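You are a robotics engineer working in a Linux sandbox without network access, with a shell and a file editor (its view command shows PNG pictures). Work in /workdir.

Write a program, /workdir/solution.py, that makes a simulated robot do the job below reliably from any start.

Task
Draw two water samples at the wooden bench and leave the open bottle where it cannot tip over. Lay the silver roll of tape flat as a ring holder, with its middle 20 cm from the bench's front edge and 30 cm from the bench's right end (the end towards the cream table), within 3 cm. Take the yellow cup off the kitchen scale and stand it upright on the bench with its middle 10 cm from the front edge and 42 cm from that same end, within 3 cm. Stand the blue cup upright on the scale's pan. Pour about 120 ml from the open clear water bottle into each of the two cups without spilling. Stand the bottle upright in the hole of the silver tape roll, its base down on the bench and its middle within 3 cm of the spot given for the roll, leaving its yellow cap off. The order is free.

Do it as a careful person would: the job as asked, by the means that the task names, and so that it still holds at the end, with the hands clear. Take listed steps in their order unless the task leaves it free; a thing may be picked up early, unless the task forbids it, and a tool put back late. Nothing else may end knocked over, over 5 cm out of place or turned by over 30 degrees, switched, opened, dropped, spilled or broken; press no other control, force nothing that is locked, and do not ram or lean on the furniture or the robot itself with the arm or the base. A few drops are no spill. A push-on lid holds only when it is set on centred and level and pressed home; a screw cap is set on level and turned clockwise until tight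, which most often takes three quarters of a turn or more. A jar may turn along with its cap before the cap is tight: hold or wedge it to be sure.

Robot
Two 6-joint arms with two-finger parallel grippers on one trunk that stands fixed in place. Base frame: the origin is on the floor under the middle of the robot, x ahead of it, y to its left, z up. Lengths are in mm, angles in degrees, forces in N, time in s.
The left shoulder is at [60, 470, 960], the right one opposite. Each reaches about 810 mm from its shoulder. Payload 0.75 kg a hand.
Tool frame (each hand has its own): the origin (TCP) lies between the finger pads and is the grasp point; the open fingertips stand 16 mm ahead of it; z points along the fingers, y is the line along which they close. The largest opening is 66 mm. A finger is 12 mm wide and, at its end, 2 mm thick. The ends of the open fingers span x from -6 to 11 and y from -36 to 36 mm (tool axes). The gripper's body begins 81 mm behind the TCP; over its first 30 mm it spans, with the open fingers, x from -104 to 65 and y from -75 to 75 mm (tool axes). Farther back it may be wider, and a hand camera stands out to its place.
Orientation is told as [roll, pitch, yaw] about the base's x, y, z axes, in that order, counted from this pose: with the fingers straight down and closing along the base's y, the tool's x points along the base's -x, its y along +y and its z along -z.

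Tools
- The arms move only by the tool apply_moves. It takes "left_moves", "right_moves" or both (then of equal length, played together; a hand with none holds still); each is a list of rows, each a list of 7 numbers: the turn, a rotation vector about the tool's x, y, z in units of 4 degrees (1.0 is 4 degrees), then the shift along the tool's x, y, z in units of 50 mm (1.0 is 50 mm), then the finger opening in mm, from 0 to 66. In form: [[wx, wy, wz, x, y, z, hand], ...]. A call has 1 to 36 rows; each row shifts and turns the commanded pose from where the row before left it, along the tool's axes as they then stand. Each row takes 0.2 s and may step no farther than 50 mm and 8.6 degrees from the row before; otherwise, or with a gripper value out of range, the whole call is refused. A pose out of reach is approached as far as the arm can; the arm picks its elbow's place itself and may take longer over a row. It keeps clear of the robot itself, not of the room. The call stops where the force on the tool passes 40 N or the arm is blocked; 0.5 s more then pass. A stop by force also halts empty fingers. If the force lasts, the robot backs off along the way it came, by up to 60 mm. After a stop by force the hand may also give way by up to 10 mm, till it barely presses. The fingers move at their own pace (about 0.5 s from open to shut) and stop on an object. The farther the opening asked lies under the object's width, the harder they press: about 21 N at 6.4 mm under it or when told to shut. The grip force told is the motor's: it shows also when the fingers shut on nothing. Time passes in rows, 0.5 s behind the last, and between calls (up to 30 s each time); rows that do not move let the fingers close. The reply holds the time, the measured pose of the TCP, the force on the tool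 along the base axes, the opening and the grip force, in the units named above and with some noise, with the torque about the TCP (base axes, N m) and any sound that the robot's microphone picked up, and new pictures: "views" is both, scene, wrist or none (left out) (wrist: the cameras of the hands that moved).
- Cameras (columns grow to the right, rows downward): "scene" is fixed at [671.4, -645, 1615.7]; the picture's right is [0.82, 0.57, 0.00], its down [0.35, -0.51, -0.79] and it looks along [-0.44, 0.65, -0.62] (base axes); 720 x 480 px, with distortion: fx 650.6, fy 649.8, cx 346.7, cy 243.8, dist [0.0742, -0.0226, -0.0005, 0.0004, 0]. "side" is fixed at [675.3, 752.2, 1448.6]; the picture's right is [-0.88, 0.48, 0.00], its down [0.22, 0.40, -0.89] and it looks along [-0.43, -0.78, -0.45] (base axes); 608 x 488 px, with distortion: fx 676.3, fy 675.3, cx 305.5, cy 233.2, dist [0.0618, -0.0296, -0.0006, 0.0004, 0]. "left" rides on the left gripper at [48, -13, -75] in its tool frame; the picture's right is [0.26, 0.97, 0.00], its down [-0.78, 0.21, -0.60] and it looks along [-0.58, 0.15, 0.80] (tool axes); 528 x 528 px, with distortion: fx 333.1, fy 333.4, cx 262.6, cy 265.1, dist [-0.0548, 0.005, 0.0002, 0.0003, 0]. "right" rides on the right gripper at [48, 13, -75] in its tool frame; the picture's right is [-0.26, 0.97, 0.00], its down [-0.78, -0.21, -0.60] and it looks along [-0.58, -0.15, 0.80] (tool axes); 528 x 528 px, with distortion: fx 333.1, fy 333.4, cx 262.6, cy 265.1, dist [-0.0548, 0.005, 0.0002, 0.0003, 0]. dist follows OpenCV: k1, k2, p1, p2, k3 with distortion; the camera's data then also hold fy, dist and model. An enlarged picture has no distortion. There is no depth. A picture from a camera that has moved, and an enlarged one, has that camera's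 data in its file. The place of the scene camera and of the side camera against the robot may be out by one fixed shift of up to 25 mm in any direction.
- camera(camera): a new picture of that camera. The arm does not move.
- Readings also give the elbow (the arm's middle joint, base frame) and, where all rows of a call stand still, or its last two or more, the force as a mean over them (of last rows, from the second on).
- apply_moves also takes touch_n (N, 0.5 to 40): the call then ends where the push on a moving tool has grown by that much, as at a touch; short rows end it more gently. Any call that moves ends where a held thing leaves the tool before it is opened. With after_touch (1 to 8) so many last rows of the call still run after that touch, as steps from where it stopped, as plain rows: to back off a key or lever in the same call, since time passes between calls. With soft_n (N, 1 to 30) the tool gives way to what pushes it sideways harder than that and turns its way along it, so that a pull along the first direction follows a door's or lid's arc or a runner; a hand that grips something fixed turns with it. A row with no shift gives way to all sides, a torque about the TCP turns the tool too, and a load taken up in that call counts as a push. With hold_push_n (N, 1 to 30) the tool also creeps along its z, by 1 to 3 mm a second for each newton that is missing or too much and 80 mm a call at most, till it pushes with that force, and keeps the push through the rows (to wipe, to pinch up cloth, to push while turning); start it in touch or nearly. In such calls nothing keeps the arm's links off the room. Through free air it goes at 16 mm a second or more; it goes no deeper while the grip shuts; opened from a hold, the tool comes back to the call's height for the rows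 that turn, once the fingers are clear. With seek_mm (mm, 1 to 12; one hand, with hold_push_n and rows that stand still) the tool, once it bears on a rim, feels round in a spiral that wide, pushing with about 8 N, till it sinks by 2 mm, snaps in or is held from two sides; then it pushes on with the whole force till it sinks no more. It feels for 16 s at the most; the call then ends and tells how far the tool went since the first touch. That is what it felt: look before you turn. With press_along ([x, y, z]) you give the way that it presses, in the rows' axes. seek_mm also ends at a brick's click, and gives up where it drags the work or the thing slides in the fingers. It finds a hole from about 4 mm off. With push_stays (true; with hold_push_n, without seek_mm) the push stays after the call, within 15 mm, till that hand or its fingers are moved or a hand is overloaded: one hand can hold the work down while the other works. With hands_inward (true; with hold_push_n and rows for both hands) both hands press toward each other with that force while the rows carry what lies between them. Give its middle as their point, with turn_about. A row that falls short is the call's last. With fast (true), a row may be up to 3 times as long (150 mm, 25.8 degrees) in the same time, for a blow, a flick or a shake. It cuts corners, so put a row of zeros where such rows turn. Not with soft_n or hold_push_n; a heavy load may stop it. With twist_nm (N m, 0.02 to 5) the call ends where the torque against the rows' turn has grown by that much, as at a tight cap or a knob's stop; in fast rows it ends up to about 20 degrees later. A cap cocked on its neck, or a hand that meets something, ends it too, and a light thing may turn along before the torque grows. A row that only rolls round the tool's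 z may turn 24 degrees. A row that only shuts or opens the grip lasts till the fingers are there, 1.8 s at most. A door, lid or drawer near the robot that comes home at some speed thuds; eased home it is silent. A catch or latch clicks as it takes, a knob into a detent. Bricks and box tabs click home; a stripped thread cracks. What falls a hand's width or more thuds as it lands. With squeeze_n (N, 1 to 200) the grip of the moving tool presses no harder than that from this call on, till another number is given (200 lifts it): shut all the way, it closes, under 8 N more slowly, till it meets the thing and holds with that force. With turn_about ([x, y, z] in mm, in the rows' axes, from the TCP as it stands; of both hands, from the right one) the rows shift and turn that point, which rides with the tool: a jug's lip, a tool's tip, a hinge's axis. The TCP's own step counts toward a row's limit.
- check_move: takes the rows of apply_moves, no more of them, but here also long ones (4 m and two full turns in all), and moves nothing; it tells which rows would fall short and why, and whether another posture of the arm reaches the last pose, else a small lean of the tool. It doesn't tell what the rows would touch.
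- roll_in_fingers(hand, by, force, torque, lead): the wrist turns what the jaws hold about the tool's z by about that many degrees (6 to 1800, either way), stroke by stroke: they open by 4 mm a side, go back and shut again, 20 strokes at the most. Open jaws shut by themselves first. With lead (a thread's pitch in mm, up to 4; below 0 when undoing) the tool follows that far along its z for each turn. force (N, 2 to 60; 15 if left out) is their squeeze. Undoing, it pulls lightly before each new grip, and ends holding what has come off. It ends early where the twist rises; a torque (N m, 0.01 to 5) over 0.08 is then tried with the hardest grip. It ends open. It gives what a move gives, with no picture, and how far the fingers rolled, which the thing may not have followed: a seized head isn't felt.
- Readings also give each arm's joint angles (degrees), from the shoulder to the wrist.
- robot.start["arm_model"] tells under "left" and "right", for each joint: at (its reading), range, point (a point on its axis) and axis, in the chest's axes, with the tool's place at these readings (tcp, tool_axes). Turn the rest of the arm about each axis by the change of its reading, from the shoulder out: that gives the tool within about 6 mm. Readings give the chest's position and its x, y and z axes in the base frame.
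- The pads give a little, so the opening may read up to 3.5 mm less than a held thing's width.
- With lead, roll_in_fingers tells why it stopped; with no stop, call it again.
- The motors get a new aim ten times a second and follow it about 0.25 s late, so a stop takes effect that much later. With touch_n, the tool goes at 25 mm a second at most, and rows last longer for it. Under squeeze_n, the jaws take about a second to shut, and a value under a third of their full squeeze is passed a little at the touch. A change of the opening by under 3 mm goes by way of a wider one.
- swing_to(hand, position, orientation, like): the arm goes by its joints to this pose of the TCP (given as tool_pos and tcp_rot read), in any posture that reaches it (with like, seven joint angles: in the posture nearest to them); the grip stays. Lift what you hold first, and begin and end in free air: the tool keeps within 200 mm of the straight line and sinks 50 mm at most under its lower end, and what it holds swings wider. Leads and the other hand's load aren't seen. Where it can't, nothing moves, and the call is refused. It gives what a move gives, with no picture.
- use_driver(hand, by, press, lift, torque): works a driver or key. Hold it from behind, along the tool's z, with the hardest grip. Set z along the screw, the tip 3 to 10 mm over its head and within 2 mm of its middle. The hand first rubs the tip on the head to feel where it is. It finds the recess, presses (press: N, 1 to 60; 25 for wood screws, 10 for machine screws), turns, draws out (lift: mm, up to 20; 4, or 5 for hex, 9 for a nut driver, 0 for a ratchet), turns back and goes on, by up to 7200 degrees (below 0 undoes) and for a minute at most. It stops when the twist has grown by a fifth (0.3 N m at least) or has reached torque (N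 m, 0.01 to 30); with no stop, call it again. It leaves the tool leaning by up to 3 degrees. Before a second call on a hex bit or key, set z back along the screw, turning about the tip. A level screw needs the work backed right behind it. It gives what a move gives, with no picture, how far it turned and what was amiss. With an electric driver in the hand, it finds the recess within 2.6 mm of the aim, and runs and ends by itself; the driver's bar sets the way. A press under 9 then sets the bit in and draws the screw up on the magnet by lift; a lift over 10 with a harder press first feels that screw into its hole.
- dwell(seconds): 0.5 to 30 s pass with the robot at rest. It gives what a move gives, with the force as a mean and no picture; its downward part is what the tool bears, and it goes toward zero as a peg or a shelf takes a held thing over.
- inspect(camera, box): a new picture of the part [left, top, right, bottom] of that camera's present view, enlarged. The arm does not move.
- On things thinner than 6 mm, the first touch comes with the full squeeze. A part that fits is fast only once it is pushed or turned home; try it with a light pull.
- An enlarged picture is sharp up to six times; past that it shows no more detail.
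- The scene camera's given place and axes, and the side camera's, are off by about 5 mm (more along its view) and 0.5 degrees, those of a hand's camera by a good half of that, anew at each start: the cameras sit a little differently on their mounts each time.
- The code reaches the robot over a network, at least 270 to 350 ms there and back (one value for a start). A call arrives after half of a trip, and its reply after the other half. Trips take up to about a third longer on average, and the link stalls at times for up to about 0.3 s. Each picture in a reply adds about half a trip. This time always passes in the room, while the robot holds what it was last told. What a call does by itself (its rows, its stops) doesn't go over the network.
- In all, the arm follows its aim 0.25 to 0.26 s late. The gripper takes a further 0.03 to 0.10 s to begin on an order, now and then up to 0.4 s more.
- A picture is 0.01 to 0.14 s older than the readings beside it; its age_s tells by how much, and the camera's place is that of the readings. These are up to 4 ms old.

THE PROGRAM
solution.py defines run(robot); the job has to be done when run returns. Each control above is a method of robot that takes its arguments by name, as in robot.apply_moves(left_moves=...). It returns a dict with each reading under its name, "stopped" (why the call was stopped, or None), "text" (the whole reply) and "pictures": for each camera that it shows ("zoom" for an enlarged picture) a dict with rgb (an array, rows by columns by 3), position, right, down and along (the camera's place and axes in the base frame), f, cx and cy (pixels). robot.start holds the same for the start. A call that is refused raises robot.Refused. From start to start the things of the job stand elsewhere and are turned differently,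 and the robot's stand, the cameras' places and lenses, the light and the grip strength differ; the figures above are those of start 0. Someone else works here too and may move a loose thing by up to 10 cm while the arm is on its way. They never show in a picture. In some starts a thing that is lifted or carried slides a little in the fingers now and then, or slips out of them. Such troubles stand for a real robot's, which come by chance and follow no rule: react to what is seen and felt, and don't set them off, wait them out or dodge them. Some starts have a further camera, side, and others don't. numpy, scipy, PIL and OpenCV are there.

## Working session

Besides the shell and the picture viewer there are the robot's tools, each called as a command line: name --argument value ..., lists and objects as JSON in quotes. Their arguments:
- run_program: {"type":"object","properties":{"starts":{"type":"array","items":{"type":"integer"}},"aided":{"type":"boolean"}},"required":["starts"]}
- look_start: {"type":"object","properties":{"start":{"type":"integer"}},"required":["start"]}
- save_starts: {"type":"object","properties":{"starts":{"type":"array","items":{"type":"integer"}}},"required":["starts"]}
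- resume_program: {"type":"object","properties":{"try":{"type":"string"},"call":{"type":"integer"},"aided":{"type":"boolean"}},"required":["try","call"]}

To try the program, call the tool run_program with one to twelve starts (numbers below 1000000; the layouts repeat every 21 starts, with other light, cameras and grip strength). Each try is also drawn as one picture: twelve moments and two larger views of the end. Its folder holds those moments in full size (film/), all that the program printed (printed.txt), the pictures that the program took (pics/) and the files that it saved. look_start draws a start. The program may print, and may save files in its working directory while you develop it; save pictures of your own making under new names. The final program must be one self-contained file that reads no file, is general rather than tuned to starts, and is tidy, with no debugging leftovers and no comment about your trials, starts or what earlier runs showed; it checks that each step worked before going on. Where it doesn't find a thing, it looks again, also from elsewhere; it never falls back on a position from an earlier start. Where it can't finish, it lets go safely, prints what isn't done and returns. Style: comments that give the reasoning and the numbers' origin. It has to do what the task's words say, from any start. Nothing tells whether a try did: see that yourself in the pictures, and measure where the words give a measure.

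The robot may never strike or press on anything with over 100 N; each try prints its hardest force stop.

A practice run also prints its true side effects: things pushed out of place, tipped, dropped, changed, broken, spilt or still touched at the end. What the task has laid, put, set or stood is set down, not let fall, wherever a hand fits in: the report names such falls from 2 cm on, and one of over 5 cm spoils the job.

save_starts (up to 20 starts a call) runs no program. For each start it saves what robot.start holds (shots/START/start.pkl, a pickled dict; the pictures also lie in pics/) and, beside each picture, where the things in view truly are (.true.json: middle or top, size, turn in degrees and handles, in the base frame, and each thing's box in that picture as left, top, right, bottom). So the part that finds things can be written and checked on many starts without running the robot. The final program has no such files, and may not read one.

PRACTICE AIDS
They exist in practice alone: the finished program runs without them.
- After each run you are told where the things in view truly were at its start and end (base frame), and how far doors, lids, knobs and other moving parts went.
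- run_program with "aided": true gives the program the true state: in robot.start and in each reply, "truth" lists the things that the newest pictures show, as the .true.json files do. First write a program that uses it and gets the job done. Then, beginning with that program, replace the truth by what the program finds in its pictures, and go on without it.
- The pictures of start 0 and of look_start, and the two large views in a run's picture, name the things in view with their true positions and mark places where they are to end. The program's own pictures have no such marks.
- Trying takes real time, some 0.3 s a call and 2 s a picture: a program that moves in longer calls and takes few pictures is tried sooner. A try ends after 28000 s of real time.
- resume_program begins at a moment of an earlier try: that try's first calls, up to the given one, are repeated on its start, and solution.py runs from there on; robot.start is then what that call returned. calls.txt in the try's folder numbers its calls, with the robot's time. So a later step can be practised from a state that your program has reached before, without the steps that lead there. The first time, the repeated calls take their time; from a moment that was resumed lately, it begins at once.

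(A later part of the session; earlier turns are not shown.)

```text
truly, at the start (base frame, mm): duct tape middle [330.0, -170.0, 924.0], turned 105.0 degrees; side bench top top [573.0, 300.0, 900.0], turned -90.0 degrees; plastic cup middle [448.0, 120.0, 968.0], turned -90.0 degrees; plastic cup middle [290.0, 90.0, 950.0], turned -90.0 degrees; kitchen scale pan top [468.0, 120.0, 918.0], turned -90.0 degrees; full water bottle middle [495.0, -22.0, 1006.0], turned -158.0 degrees; force gauge power button middle [313.0, 441.0, 942.0], slid to -0.0 (shut 0.0, open 2.0); force gauge anvil middle [406.0, 423.0, 961.0], slid to -0.0 (shut 0.0, open 12.0); force gauge zero button middle [317.0, 391.0, 942.0], slid to -0.0 (shut 0.0, open 2.0); force gauge middle [370.0, 420.0, 924.0], turned -86.0 degrees; rechargeable cell middle [371.0, 245.0, 905.0], turned -86.0 degrees; rechargeable cell middle [416.0, 245.0, 905.0], turned -97.0 degrees; bolt middle [540.0, 360.0, 909.0], turned -80.0 degrees; lid middle [300.0, 200.0, 906.0], turned -90.0 degrees; microfibre cloth middle [391.0, 749.0, 903.0]; nut middle [540.0, 295.0, 904.0], turned -30.0 degrees
truly, at the end (base frame, mm): duct tape middle [450.0, -149.0, 924.0], turned 102.0 degrees; side bench top top [573.0, 300.0, 900.0], turned -90.0 degrees; plastic cup middle [353.0, -33.0, 950.0], turned -109.0 degrees; plastic cup middle [469.0, 120.0, 968.0], turned -74.0 degrees; kitchen scale pan top [468.0, 120.0, 918.0], turned -90.0 degrees; full water bottle middle [451.0, -149.0, 1006.0], turned -156.0 degrees; force gauge power button middle [313.0, 441.0, 942.0], slid to -0.0 (shut 0.0, open 2.0); force gauge anvil middle [406.0, 423.0, 961.0], slid to -0.0 (shut 0.0, open 12.0); force gauge zero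 button middle [317.0, 391.0, 942.0], slid to -0.0 (shut 0.0, open 2.0); force gauge middle [370.0, 420.0, 924.0], turned -86.0 degrees; rechargeable cell middle [371.0, 245.0, 905.0], turned -86.0 degrees; rechargeable cell middle [416.0, 245.0, 905.0], turned -97.0 degrees; bolt middle [540.0, 360.0, 909.0], turned -80.0 degrees; lid middle [300.0, 200.0, 906.0], turned -90.0 degrees; nut middle [540.0, 295.0, 904.0], turned -30.0 degrees; bolt middle [585.0, 340.0, 909.0], turned 20.0 degrees
truly, parts that move: force gauge power button slides from 0 (shut) to 2 (open) mm: -0 at the start, -0 to -0 on the way, -0 at the end; force gauge anvil slides from 0 (shut) to 12 (open) mm: -0 at the start, -0 to -0 on the way, -0 at the end; force gauge zero button slides from 0 (shut) to 2 (open) mm: -0 at the start, -0 to -0 on the way, -0 at the end; kitchen scale tare button slides from 0 (shut) to 2 (open) mm: -0 at the start, -0 to -0 on the way, -0 at the end; right side bench drawer slides from 0 (shut) to 415 (open) mm: 0 at the start, 0 to 0 on the way, 0 at the end; cell charger back contact spring slides from 0 (shut) to 5 (open) mm: -0 at the start, -0 to -0 on the way, -0 at the end; cell charger front contact spring slides from 0 (shut) to 5 (open) mm: -0 at the start, -0 to -0 on the way, -0 at the end; spray bottle trigger turns from 0 (shut) to 20 (open) degrees: -0 at the start, -0 to -0 on the way, -0 at the end
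The yellow cup holds 122 ml.
The blue cup holds 117 ml.
The job is done.

start 608: the program ran to its end; ended at 466 s after 267 calls; force stops 0; side effects: none; picture: runs/037_start608/film.png
truly, at the start (base frame, mm): duct tape middle [401.0, -148.0, 924.0], turned -89.0 degrees; side bench top top [623.0, 300.0, 900.0], turned -90.0 degrees; plastic cup middle [498.0, 120.0, 968.0], turned -90.0 degrees; plastic cup middle [338.0, 101.0, 950.0], turned 4.0 degrees; kitchen scale pan top [518.0, 120.0, 918.0], turned -90.0 degrees; full water bottle middle [506.0, -18.0, 1006.0], turned -103.0 degrees; force gauge power button middle [363.0, 441.0, 942.0], slid to -0.0 (shut 0.0, open 2.0); force gauge zero button middle [367.0, 391.0, 942.0], slid to -0.0 (shut 0.0, open 2.0); force gauge anvil middle [456.0, 423.0, 961.0], slid to -0.0 (shut 0.0, open 12.0); force gauge middle [420.0, 420.0, 924.0], turned -86.0 degrees; rechargeable cell middle [421.0, 245.0, 905.0], turned -86.0 degrees; lid middle [350.0, 200.0, 906.0], turned -90.0 degrees; rechargeable cell middle [466.0, 245.0, 905.0], turned -97.0 degrees; bolt middle [590.0, 360.0, 909.0], turned -80.0 degrees; microfibre cloth middle [441.0, 749.0, 903.0]; nut middle [590.0, 295.0, 904.0], turned -30.0 degrees
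truly, at the end (base frame, mm): duct tape middle [499.0, -149.0, 924.0], turned -102.0 degrees; side bench top top [623.0, 300.0, 900.0], turned -90.0 degrees; plastic cup middle [400.0, -31.0, 950.0], turned -92.0 degrees; plastic cup middle [519.0, 119.0, 968.0], turned 28.0 degrees; kitchen scale pan top [518.0, 120.0, 918.0], turned -90.0 degrees; full water bottle middle [499.0, -151.0, 1006.0], turned -109.0 degrees; force gauge power button middle [363.0, 441.0, 942.0], slid to -0.0 (shut 0.0, open 2.0); force gauge zero button middle [367.0, 391.0, 942.0], slid to -0.0 (shut 0.0, open 2.0); force gauge anvil middle [456.0, 423.0, 961.0], slid to -0.0 (shut 0.0, open 12.0); force gauge middle [420.0, 420.0, 924.0], turned -86.0 degrees; rechargeable cell middle [421.0, 245.0, 905.0], turned -86.0 degrees; lid middle [350.0, 200.0, 906.0], turned -90.0 degrees; rechargeable cell middle [466.0, 245.0, 905.0], turned -97.0 degrees; bolt middle [590.0, 360.0, 909.0], turned -80.0 degrees; nut middle [590.0, 295.0, 904.0], turned -30.0 degrees; bolt middle [635.0, 340.0, 909.0], turned 20.0 degrees
truly, parts that move: force gauge power button slides from 0 (shut) to 2 (open) mm: -0 at the start, -0 to -0 on the way, -0 at the end; force gauge zero button slides from 0 (shut) to 2 (open) mm: -0 at the start, -0 to -0 on the way, -0 at the end; force gauge anvil slides from 0 (shut) to 12 (open) mm: -0 at the start, -0 to -0 on the way, -0 at the end; kitchen scale tare button slides from 0 (shut) to 2 (open) mm: -0 at the start, -0 to -0 on the way, -0 at the end; right side bench drawer slides from 0 (shut) to 415 (open) mm: 0 at the start, 0 to 0 on the way, 0 at the end; spray bottle trigger turns from 0 (shut) to 20 (open) degrees: -0 at the start, -0 to -0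 on the way, -0 at the end; cell charger front contact spring slides from 0 (shut) to 5 (open) mm: -0 at the start, -0 to -0 on the way, -0 at the end; cell charger back contact spring slides from 0 (shut) to 5 (open) mm: -0 at the start, -0 to -0 on the way, -0 at the end
The yellow cup holds 117 ml.
The blue cup holds 116 ml.
The job is done.

start 609: the program ran to its end; ended at 485 s after 283 calls; force stops 0; side effects: none; picture: runs/037_start609/film.png
truly, at the start (base frame, mm): duct tape middle [395.0, -160.0, 924.0], turned -2.0 degrees; side bench top top [623.0, 300.0, 900.0], turned -90.0 degrees; plastic cup middle [498.0, 120.0, 968.0], turned -90.0 degrees; plastic cup middle [340.0, 90.0, 950.0], turned -90.0 degrees; full water bottle middle [539.0, -36.0, 1006.0], turned 60.0 degrees; force gauge power button middle [363.0, 441.0, 942.0], slid to -0.0 (shut 0.0, open 2.0); force gauge zero button middle [367.0, 391.0, 942.0], slid to -0.0 (shut 0.0, open 2.0); force gauge anvil middle [456.0, 423.0, 961.0], slid to -0.0 (shut 0.0, open 12.0); force gauge middle [420.0, 420.0, 924.0], turned -86.0 degrees; rechargeable cell middle [421.0, 245.0, 905.0], turned -86.0 degrees; lid middle [350.0, 200.0, 906.0], turned -90.0 degrees; rechargeable cell middle [466.0, 245.0, 905.0], turned -97.0 degrees; bolt middle [590.0, 360.0, 909.0], turned -80.0 degrees; microfibre cloth middle [441.0, 749.0, 903.0]; nut middle [590.0, 295.0, 904.0], turned -30.0 degrees; bolt middle [635.0, 340.0, 909.0], turned 20.0 degrees
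truly, at the end (base frame, mm): duct tape middle [500.0, -149.0, 924.0], turned -8.0 degrees; side bench top top [623.0, 300.0, 900.0], turned -90.0 degrees; plastic cup middle [400.0, -28.0, 950.0], turned -102.0 degrees; plastic cup middle [521.0, 118.0, 968.0], turned -64.0 degrees; kitchen scale pan top [518.0, 120.0, 918.0], turned -90.0 degrees; full water bottle middle [501.0, -151.0, 1006.0], turned 70.0 degrees; force gauge power button middle [363.0, 441.0, 942.0], slid to -0.0 (shut 0.0, open 2.0); force gauge zero button middle [367.0, 391.0, 942.0], slid to -0.0 (shut 0.0, open 2.0); force gauge anvil middle [456.0, 423.0, 961.0], slid to -0.0 (shut 0.0, open 12.0); force gauge middle [420.0, 420.0, 924.0], turned -86.0 degrees; rechargeable cell middle [421.0, 245.0, 905.0], turned -86.0 degrees; lid middle [350.0, 200.0, 906.0], turned -90.0 degrees; rechargeable cell middle [466.0, 245.0, 905.0], turned -97.0 degrees; bolt middle [590.0, 360.0, 909.0], turned -80.0 degrees; microfibre cloth middle [441.0, 749.0, 903.0]; nut middle [590.0, 295.0, 904.0], turned -30.0 degrees
truly, parts that move: force gauge power button slides from 0 (shut) to 2 (open) mm: -0 at the start, -0 to -0 on the way, -0 at the end; force gauge zero button slides from 0 (shut) to 2 (open) mm: -0 at the start, -0 to -0 on the way, -0 at the end; force gauge anvil slides from 0 (shut) to 12 (open) mm: -0 at the start, -0 to -0 on the way, -0 at the end; kitchen scale tare button slides from 0 (shut) to 2 (open) mm: -0 at the start, -0 to -0 on the way, -0 at the end; right side bench drawer slides from 0 (shut) to 415 (open) mm: 0 at the start, 0 to 0 on the way, 0 at the end; spray bottle trigger turns from 0 (shut) to 20 (open) degrees: -0 at the start, -0 to -0 on the way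, -0 at the end; cell charger front contact spring slides from 0 (shut) to 5 (open) mm: -0 at the start, -0 to -0 on the way, -0 at the end; cell charger back contact spring slides from 0 (shut) to 5 (open) mm: -0 at the start, -0 to -0 on the way, -0 at the end
The yellow cup holds 117 ml.
The blue cup holds 114 ml.
The job is done.

start 610: the program ran to its end; ended at 452 s after 271 calls; force stops 0; side effects: none; picture: runs/037_start610/film.png
truly, at the start (base frame, mm): duct tape middle [362.0, -178.0, 924.0], turned 93.0 degrees; side bench top top [623.0, 300.0, 900.0], turned -90.0 degrees; plastic cup middle [498.0, 120.0, 968.0], turned -90.0 degrees; plastic cup middle [340.0, 90.0, 950.0], turned -90.0 degrees; kitchen scale pan top [518.0, 120.0, 918.0], turned -90.0 degrees; full water bottle middle [546.0, -25.0, 1006.0], turned -165.0 degrees; force gauge power button middle [363.0, 441.0, 942.0], slid to -0.0 (shut 0.0, open 2.0); force gauge zero button middle [367.0, 391.0, 942.0], slid to -0.0 (shut 0.0, open 2.0); force gauge anvil middle [456.0, 423.0, 961.0], slid to -0.0 (shut 0.0, open 12.0); force gauge middle [420.0, 420.0, 924.0], turned -86.0 degrees; rechargeable cell middle [421.0, 245.0, 905.0], turned -86.0 degrees; lid middle [350.0, 200.0, 906.0], turned -90.0 degrees; rechargeable cell middle [466.0, 245.0, 905.0], turned -97.0 degrees; bolt middle [590.0, 360.0, 909.0], turned -80.0 degrees; microfibre cloth middle [441.0, 749.0, 903.0]; nut middle [590.0, 295.0, 904.0], turned -30.0 degrees
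truly, at the end (base frame, mm): duct tape middle [500.0, -151.0, 924.0], turned 98.0 degrees; side bench top top [623.0, 300.0, 900.0], turned -90.0 degrees; plastic cup middle [401.0, -30.0, 950.0], turned -102.0 degrees; plastic cup middle [519.0, 119.0, 968.0], turned -66.0 degrees; kitchen scale pan top [518.0, 120.0, 918.0], turned -90.0 degrees; full water bottle middle [494.0, -154.0, 1006.0], turned -151.0 degrees; force gauge power button middle [363.0, 441.0, 942.0], slid to -0.0 (shut 0.0, open 2.0); force gauge zero button middle [367.0, 391.0, 942.0], slid to -0.0 (shut 0.0, open 2.0); force gauge anvil middle [456.0, 423.0, 961.0], slid to -0.0 (shut 0.0, open 12.0); force gauge middle [420.0, 420.0, 924.0], turned -86.0 degrees; rechargeable cell middle [421.0, 245.0, 905.0], turned -86.0 degrees; lid middle [350.0, 200.0, 906.0], turned -90.0 degrees; rechargeable cell middle [466.0, 245.0, 905.0], turned -97.0 degrees; bolt middle [590.0, 360.0, 909.0], turned -80.0 degrees; microfibre cloth middle [441.0, 749.0, 903.0]; nut middle [590.0, 295.0, 904.0], turned -30.0 degrees
truly, parts that move: force gauge power button slides from 0 (shut) to 2 (open) mm: -0 at the start, -0 to -0 on the way, -0 at the end; force gauge zero button slides from 0 (shut) to 2 (open) mm: -0 at the start, -0 to -0 on the way, -0 at the end; force gauge anvil slides from 0 (shut) to 12 (open) mm: -0 at the start, -0 to -0 on the way, -0 at the end; kitchen scale tare button slides from 0 (shut) to 2 (open) mm: -0 at the start, -0 to -0 on the way, -0 at the end; cell charger front contact spring slides from 0 (shut) to 5 (open) mm: -0 at the start, -0 to -0 on the way, -0 at the end; cell charger back contact spring slides from 0 (shut) to 5 (open) mm: -0 at the start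, -0 to -0 on the way, -0 at the end; spray bottle trigger turns from 0 (shut) to 20 (open) degrees: -0 at the start, -0 to -0 on the way, -0 at the end
Going back a step: the roll is not where it was.
The yellow cup holds 119 ml.
The blue cup holds 117 ml.
The job is done.

start 611: the program ran to its end; ended at 457 s after 270 calls; force stops 0; side effects: none; picture: runs/037_start611/film.png
truly, at the start (base frame, mm): duct tape middle [371.0, -276.0, 924.0], turned -105.0 degrees; side bench top top [573.0, 200.0, 900.0], turned -90.0 degrees; plastic cup middle [448.0, 20.0, 968.0], turned -90.0 degrees; plastic cup middle [290.0, -10.0, 950.0], turned -90.0 degrees; kitchen scale pan top [468.0, 20.0, 918.0], turned -90.0 degrees; full water bottle middle [515.0, -131.0, 1006.0], turned 85.0 degrees; force gauge power button middle [313.0, 341.0, 942.0], slid to -0.0 (shut 0.0, open 2.0); force gauge anvil middle [406.0, 322.0, 961.0], slid to -0.0 (shut 0.0, open 12.0); force gauge zero button middle [317.0, 291.0, 942.0], slid to -0.0 (shut 0.0, open 2.0); force gauge middle [370.0, 320.0, 924.0], turned -86.0 degrees; microfibre cloth middle [391.0, 649.0, 903.0]; kitchen scale tare button middle [364.0, -35.0, 919.0], slid to -0.0 (shut 0.0, open 2.0); bolt middle [540.0, 260.0, 909.0], turned -80.0 degrees; sponge middle [620.0, 359.0, 916.0]; rechargeable cell middle [371.0, 145.0, 905.0], turned -86.0 degrees; rechargeable cell middle [416.0, 145.0, 905.0], turned -97.0 degrees
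truly, at the end (base frame, mm): duct tape middle [450.0, -248.0, 924.0], turned -106.0 degrees; side bench top top [573.0, 200.0, 900.0], turned -90.0 degrees; plastic cup middle [350.0, -130.0, 950.0], turned -110.0 degrees; plastic cup middle [469.0, 18.0, 968.0], turned -70.0 degrees; kitchen scale pan top [468.0, 20.0, 918.0], turned -90.0 degrees; full water bottle middle [451.0, -247.0, 1006.0], turned 95.0 degrees; force gauge power button middle [313.0, 341.0, 942.0], slid to -0.0 (shut 0.0, open 2.0); force gauge anvil middle [406.0, 322.0, 961.0], slid to -0.0 (shut 0.0, open 12.0); force gauge zero button middle [317.0, 291.0, 942.0], slid to -0.0 (shut 0.0, open 2.0); force gauge middle [370.0, 320.0, 924.0], turned -86.0 degrees; microfibre cloth middle [391.0, 649.0, 903.0]; kitchen scale tare button middle [364.0, -35.0, 919.0], slid to -0.0 (shut 0.0, open 2.0); bolt middle [540.0, 260.0, 909.0], turned -80.0 degrees; rechargeable cell middle [371.0, 145.0, 905.0], turned -86.0 degrees; sponge middle [620.0, 359.0, 916.0]; kitchen scale middle [450.0, 20.0, 909.0], turned -90.0 degrees
truly, parts that move: force gauge power button slides from 0 (shut) to 2 (open) mm: -0 at the start, -0 to -0 on the way, -0 at the end; force gauge anvil slides from 0 (shut) to 12 (open) mm: -0 at the start, -0 to -0 on the way, -0 at the end; force gauge zero button slides from 0 (shut) to 2 (open) mm: -0 at the start, -0 to -0 on the way, -0 at the end; kitchen scale tare button slides from 0 (shut) to 2 (open) mm: -0 at the start, -0 to -0 on the way, -0 at the end; cell charger front contact spring slides from 0 (shut) to 5 (open) mm: -0 at the start, -0 to -0 on the way, -0 at the end; cell charger back contact spring slides from 0 (shut) to 5 (open) mm: -0 at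 the start, -0 to -0 on the way, -0 at the end; spray bottle trigger turns from 0 (shut) to 20 (open) degrees: -0 at the start, -0 to -0 on the way, -0 at the end
The yellow cup holds 117 ml.
The blue cup holds 126 ml.
The job is done.
```

```bash
cd /workdir; ls -la solution.py; wc -l solution.py; python3 -m py_compile solution.py && echo compiles; ls runs | tail -15; ls runs/037_start606; grep -nE "open\(|pickle|truth|imwrite|\.save\(|np\.load" solution.py; for d in runs/037_start*; do ls $d/*.py 2>/dev/null | while read f; do cmp $f solution.py && echo same $f; done; done
```

```text
-rw-r--r-- 1 agent agent 105712 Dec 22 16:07 solution.py
2111 solution.py
compiles
036_start452
036_start453
036_start455
037_start600
037_start601
037_start602
037_start603
037_start604
037_start605
037_start606
037_start607
037_start608
037_start609
037_start610
037_start611
calls.txt
film
film.png
pics
printed.txt
solution.py
same runs/037_start600/solution.py
same runs/037_start601/solution.py
same runs/037_start602/solution.py
same runs/037_start603/solution.py
same runs/037_start604/solution.py
same runs/037_start605/solution.py
same runs/037_start606/solution.py
same runs/037_start607/solution.py
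same runs/037_start608/solution.py
same runs/037_start609/solution.py
same runs/037_start610/solution.py
same runs/037_start611/solution.py
```

View /workdir/runs/037_start606/film.png

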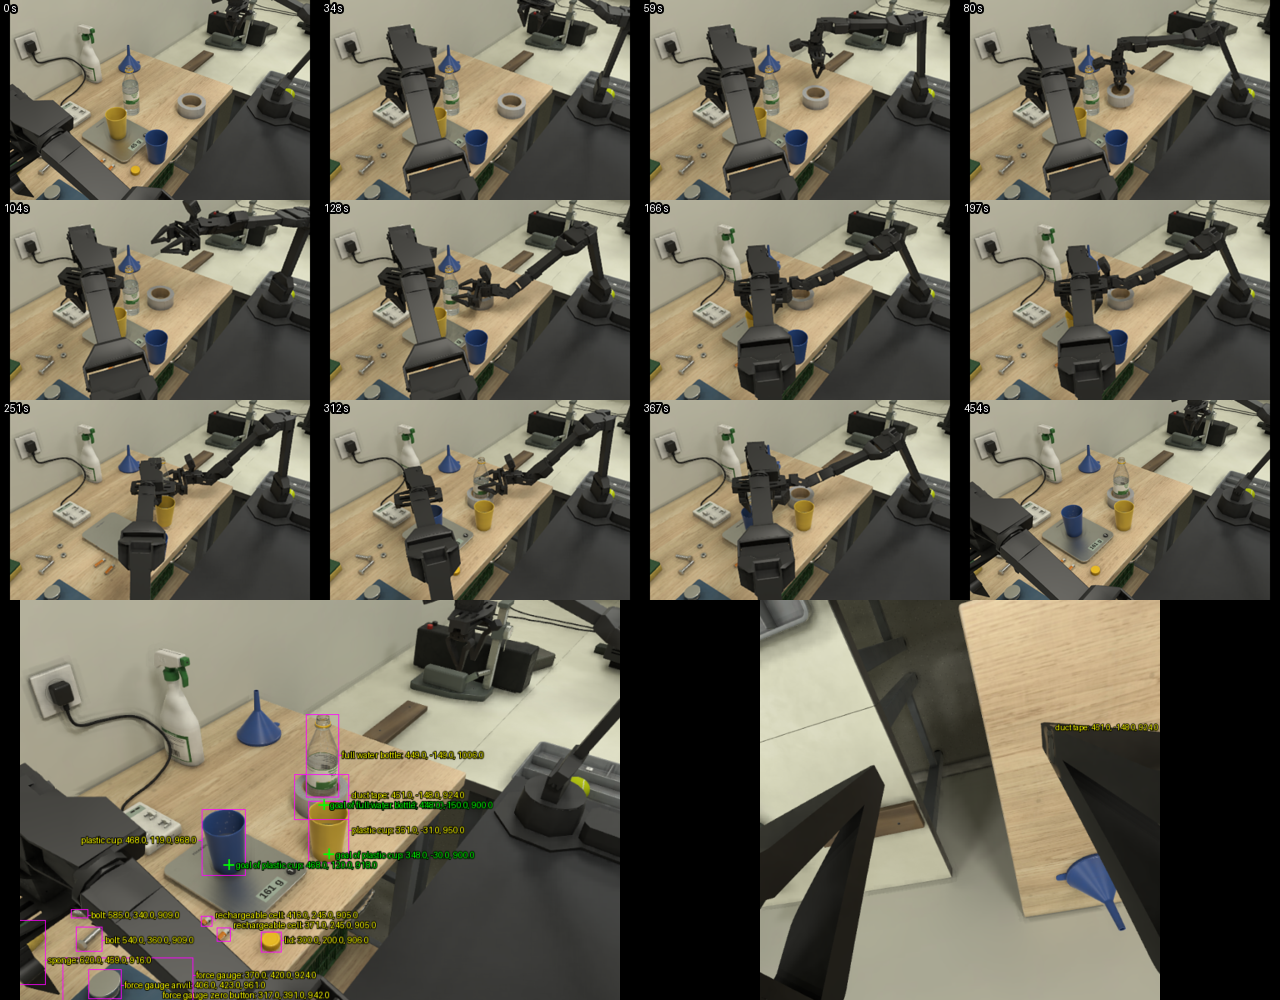

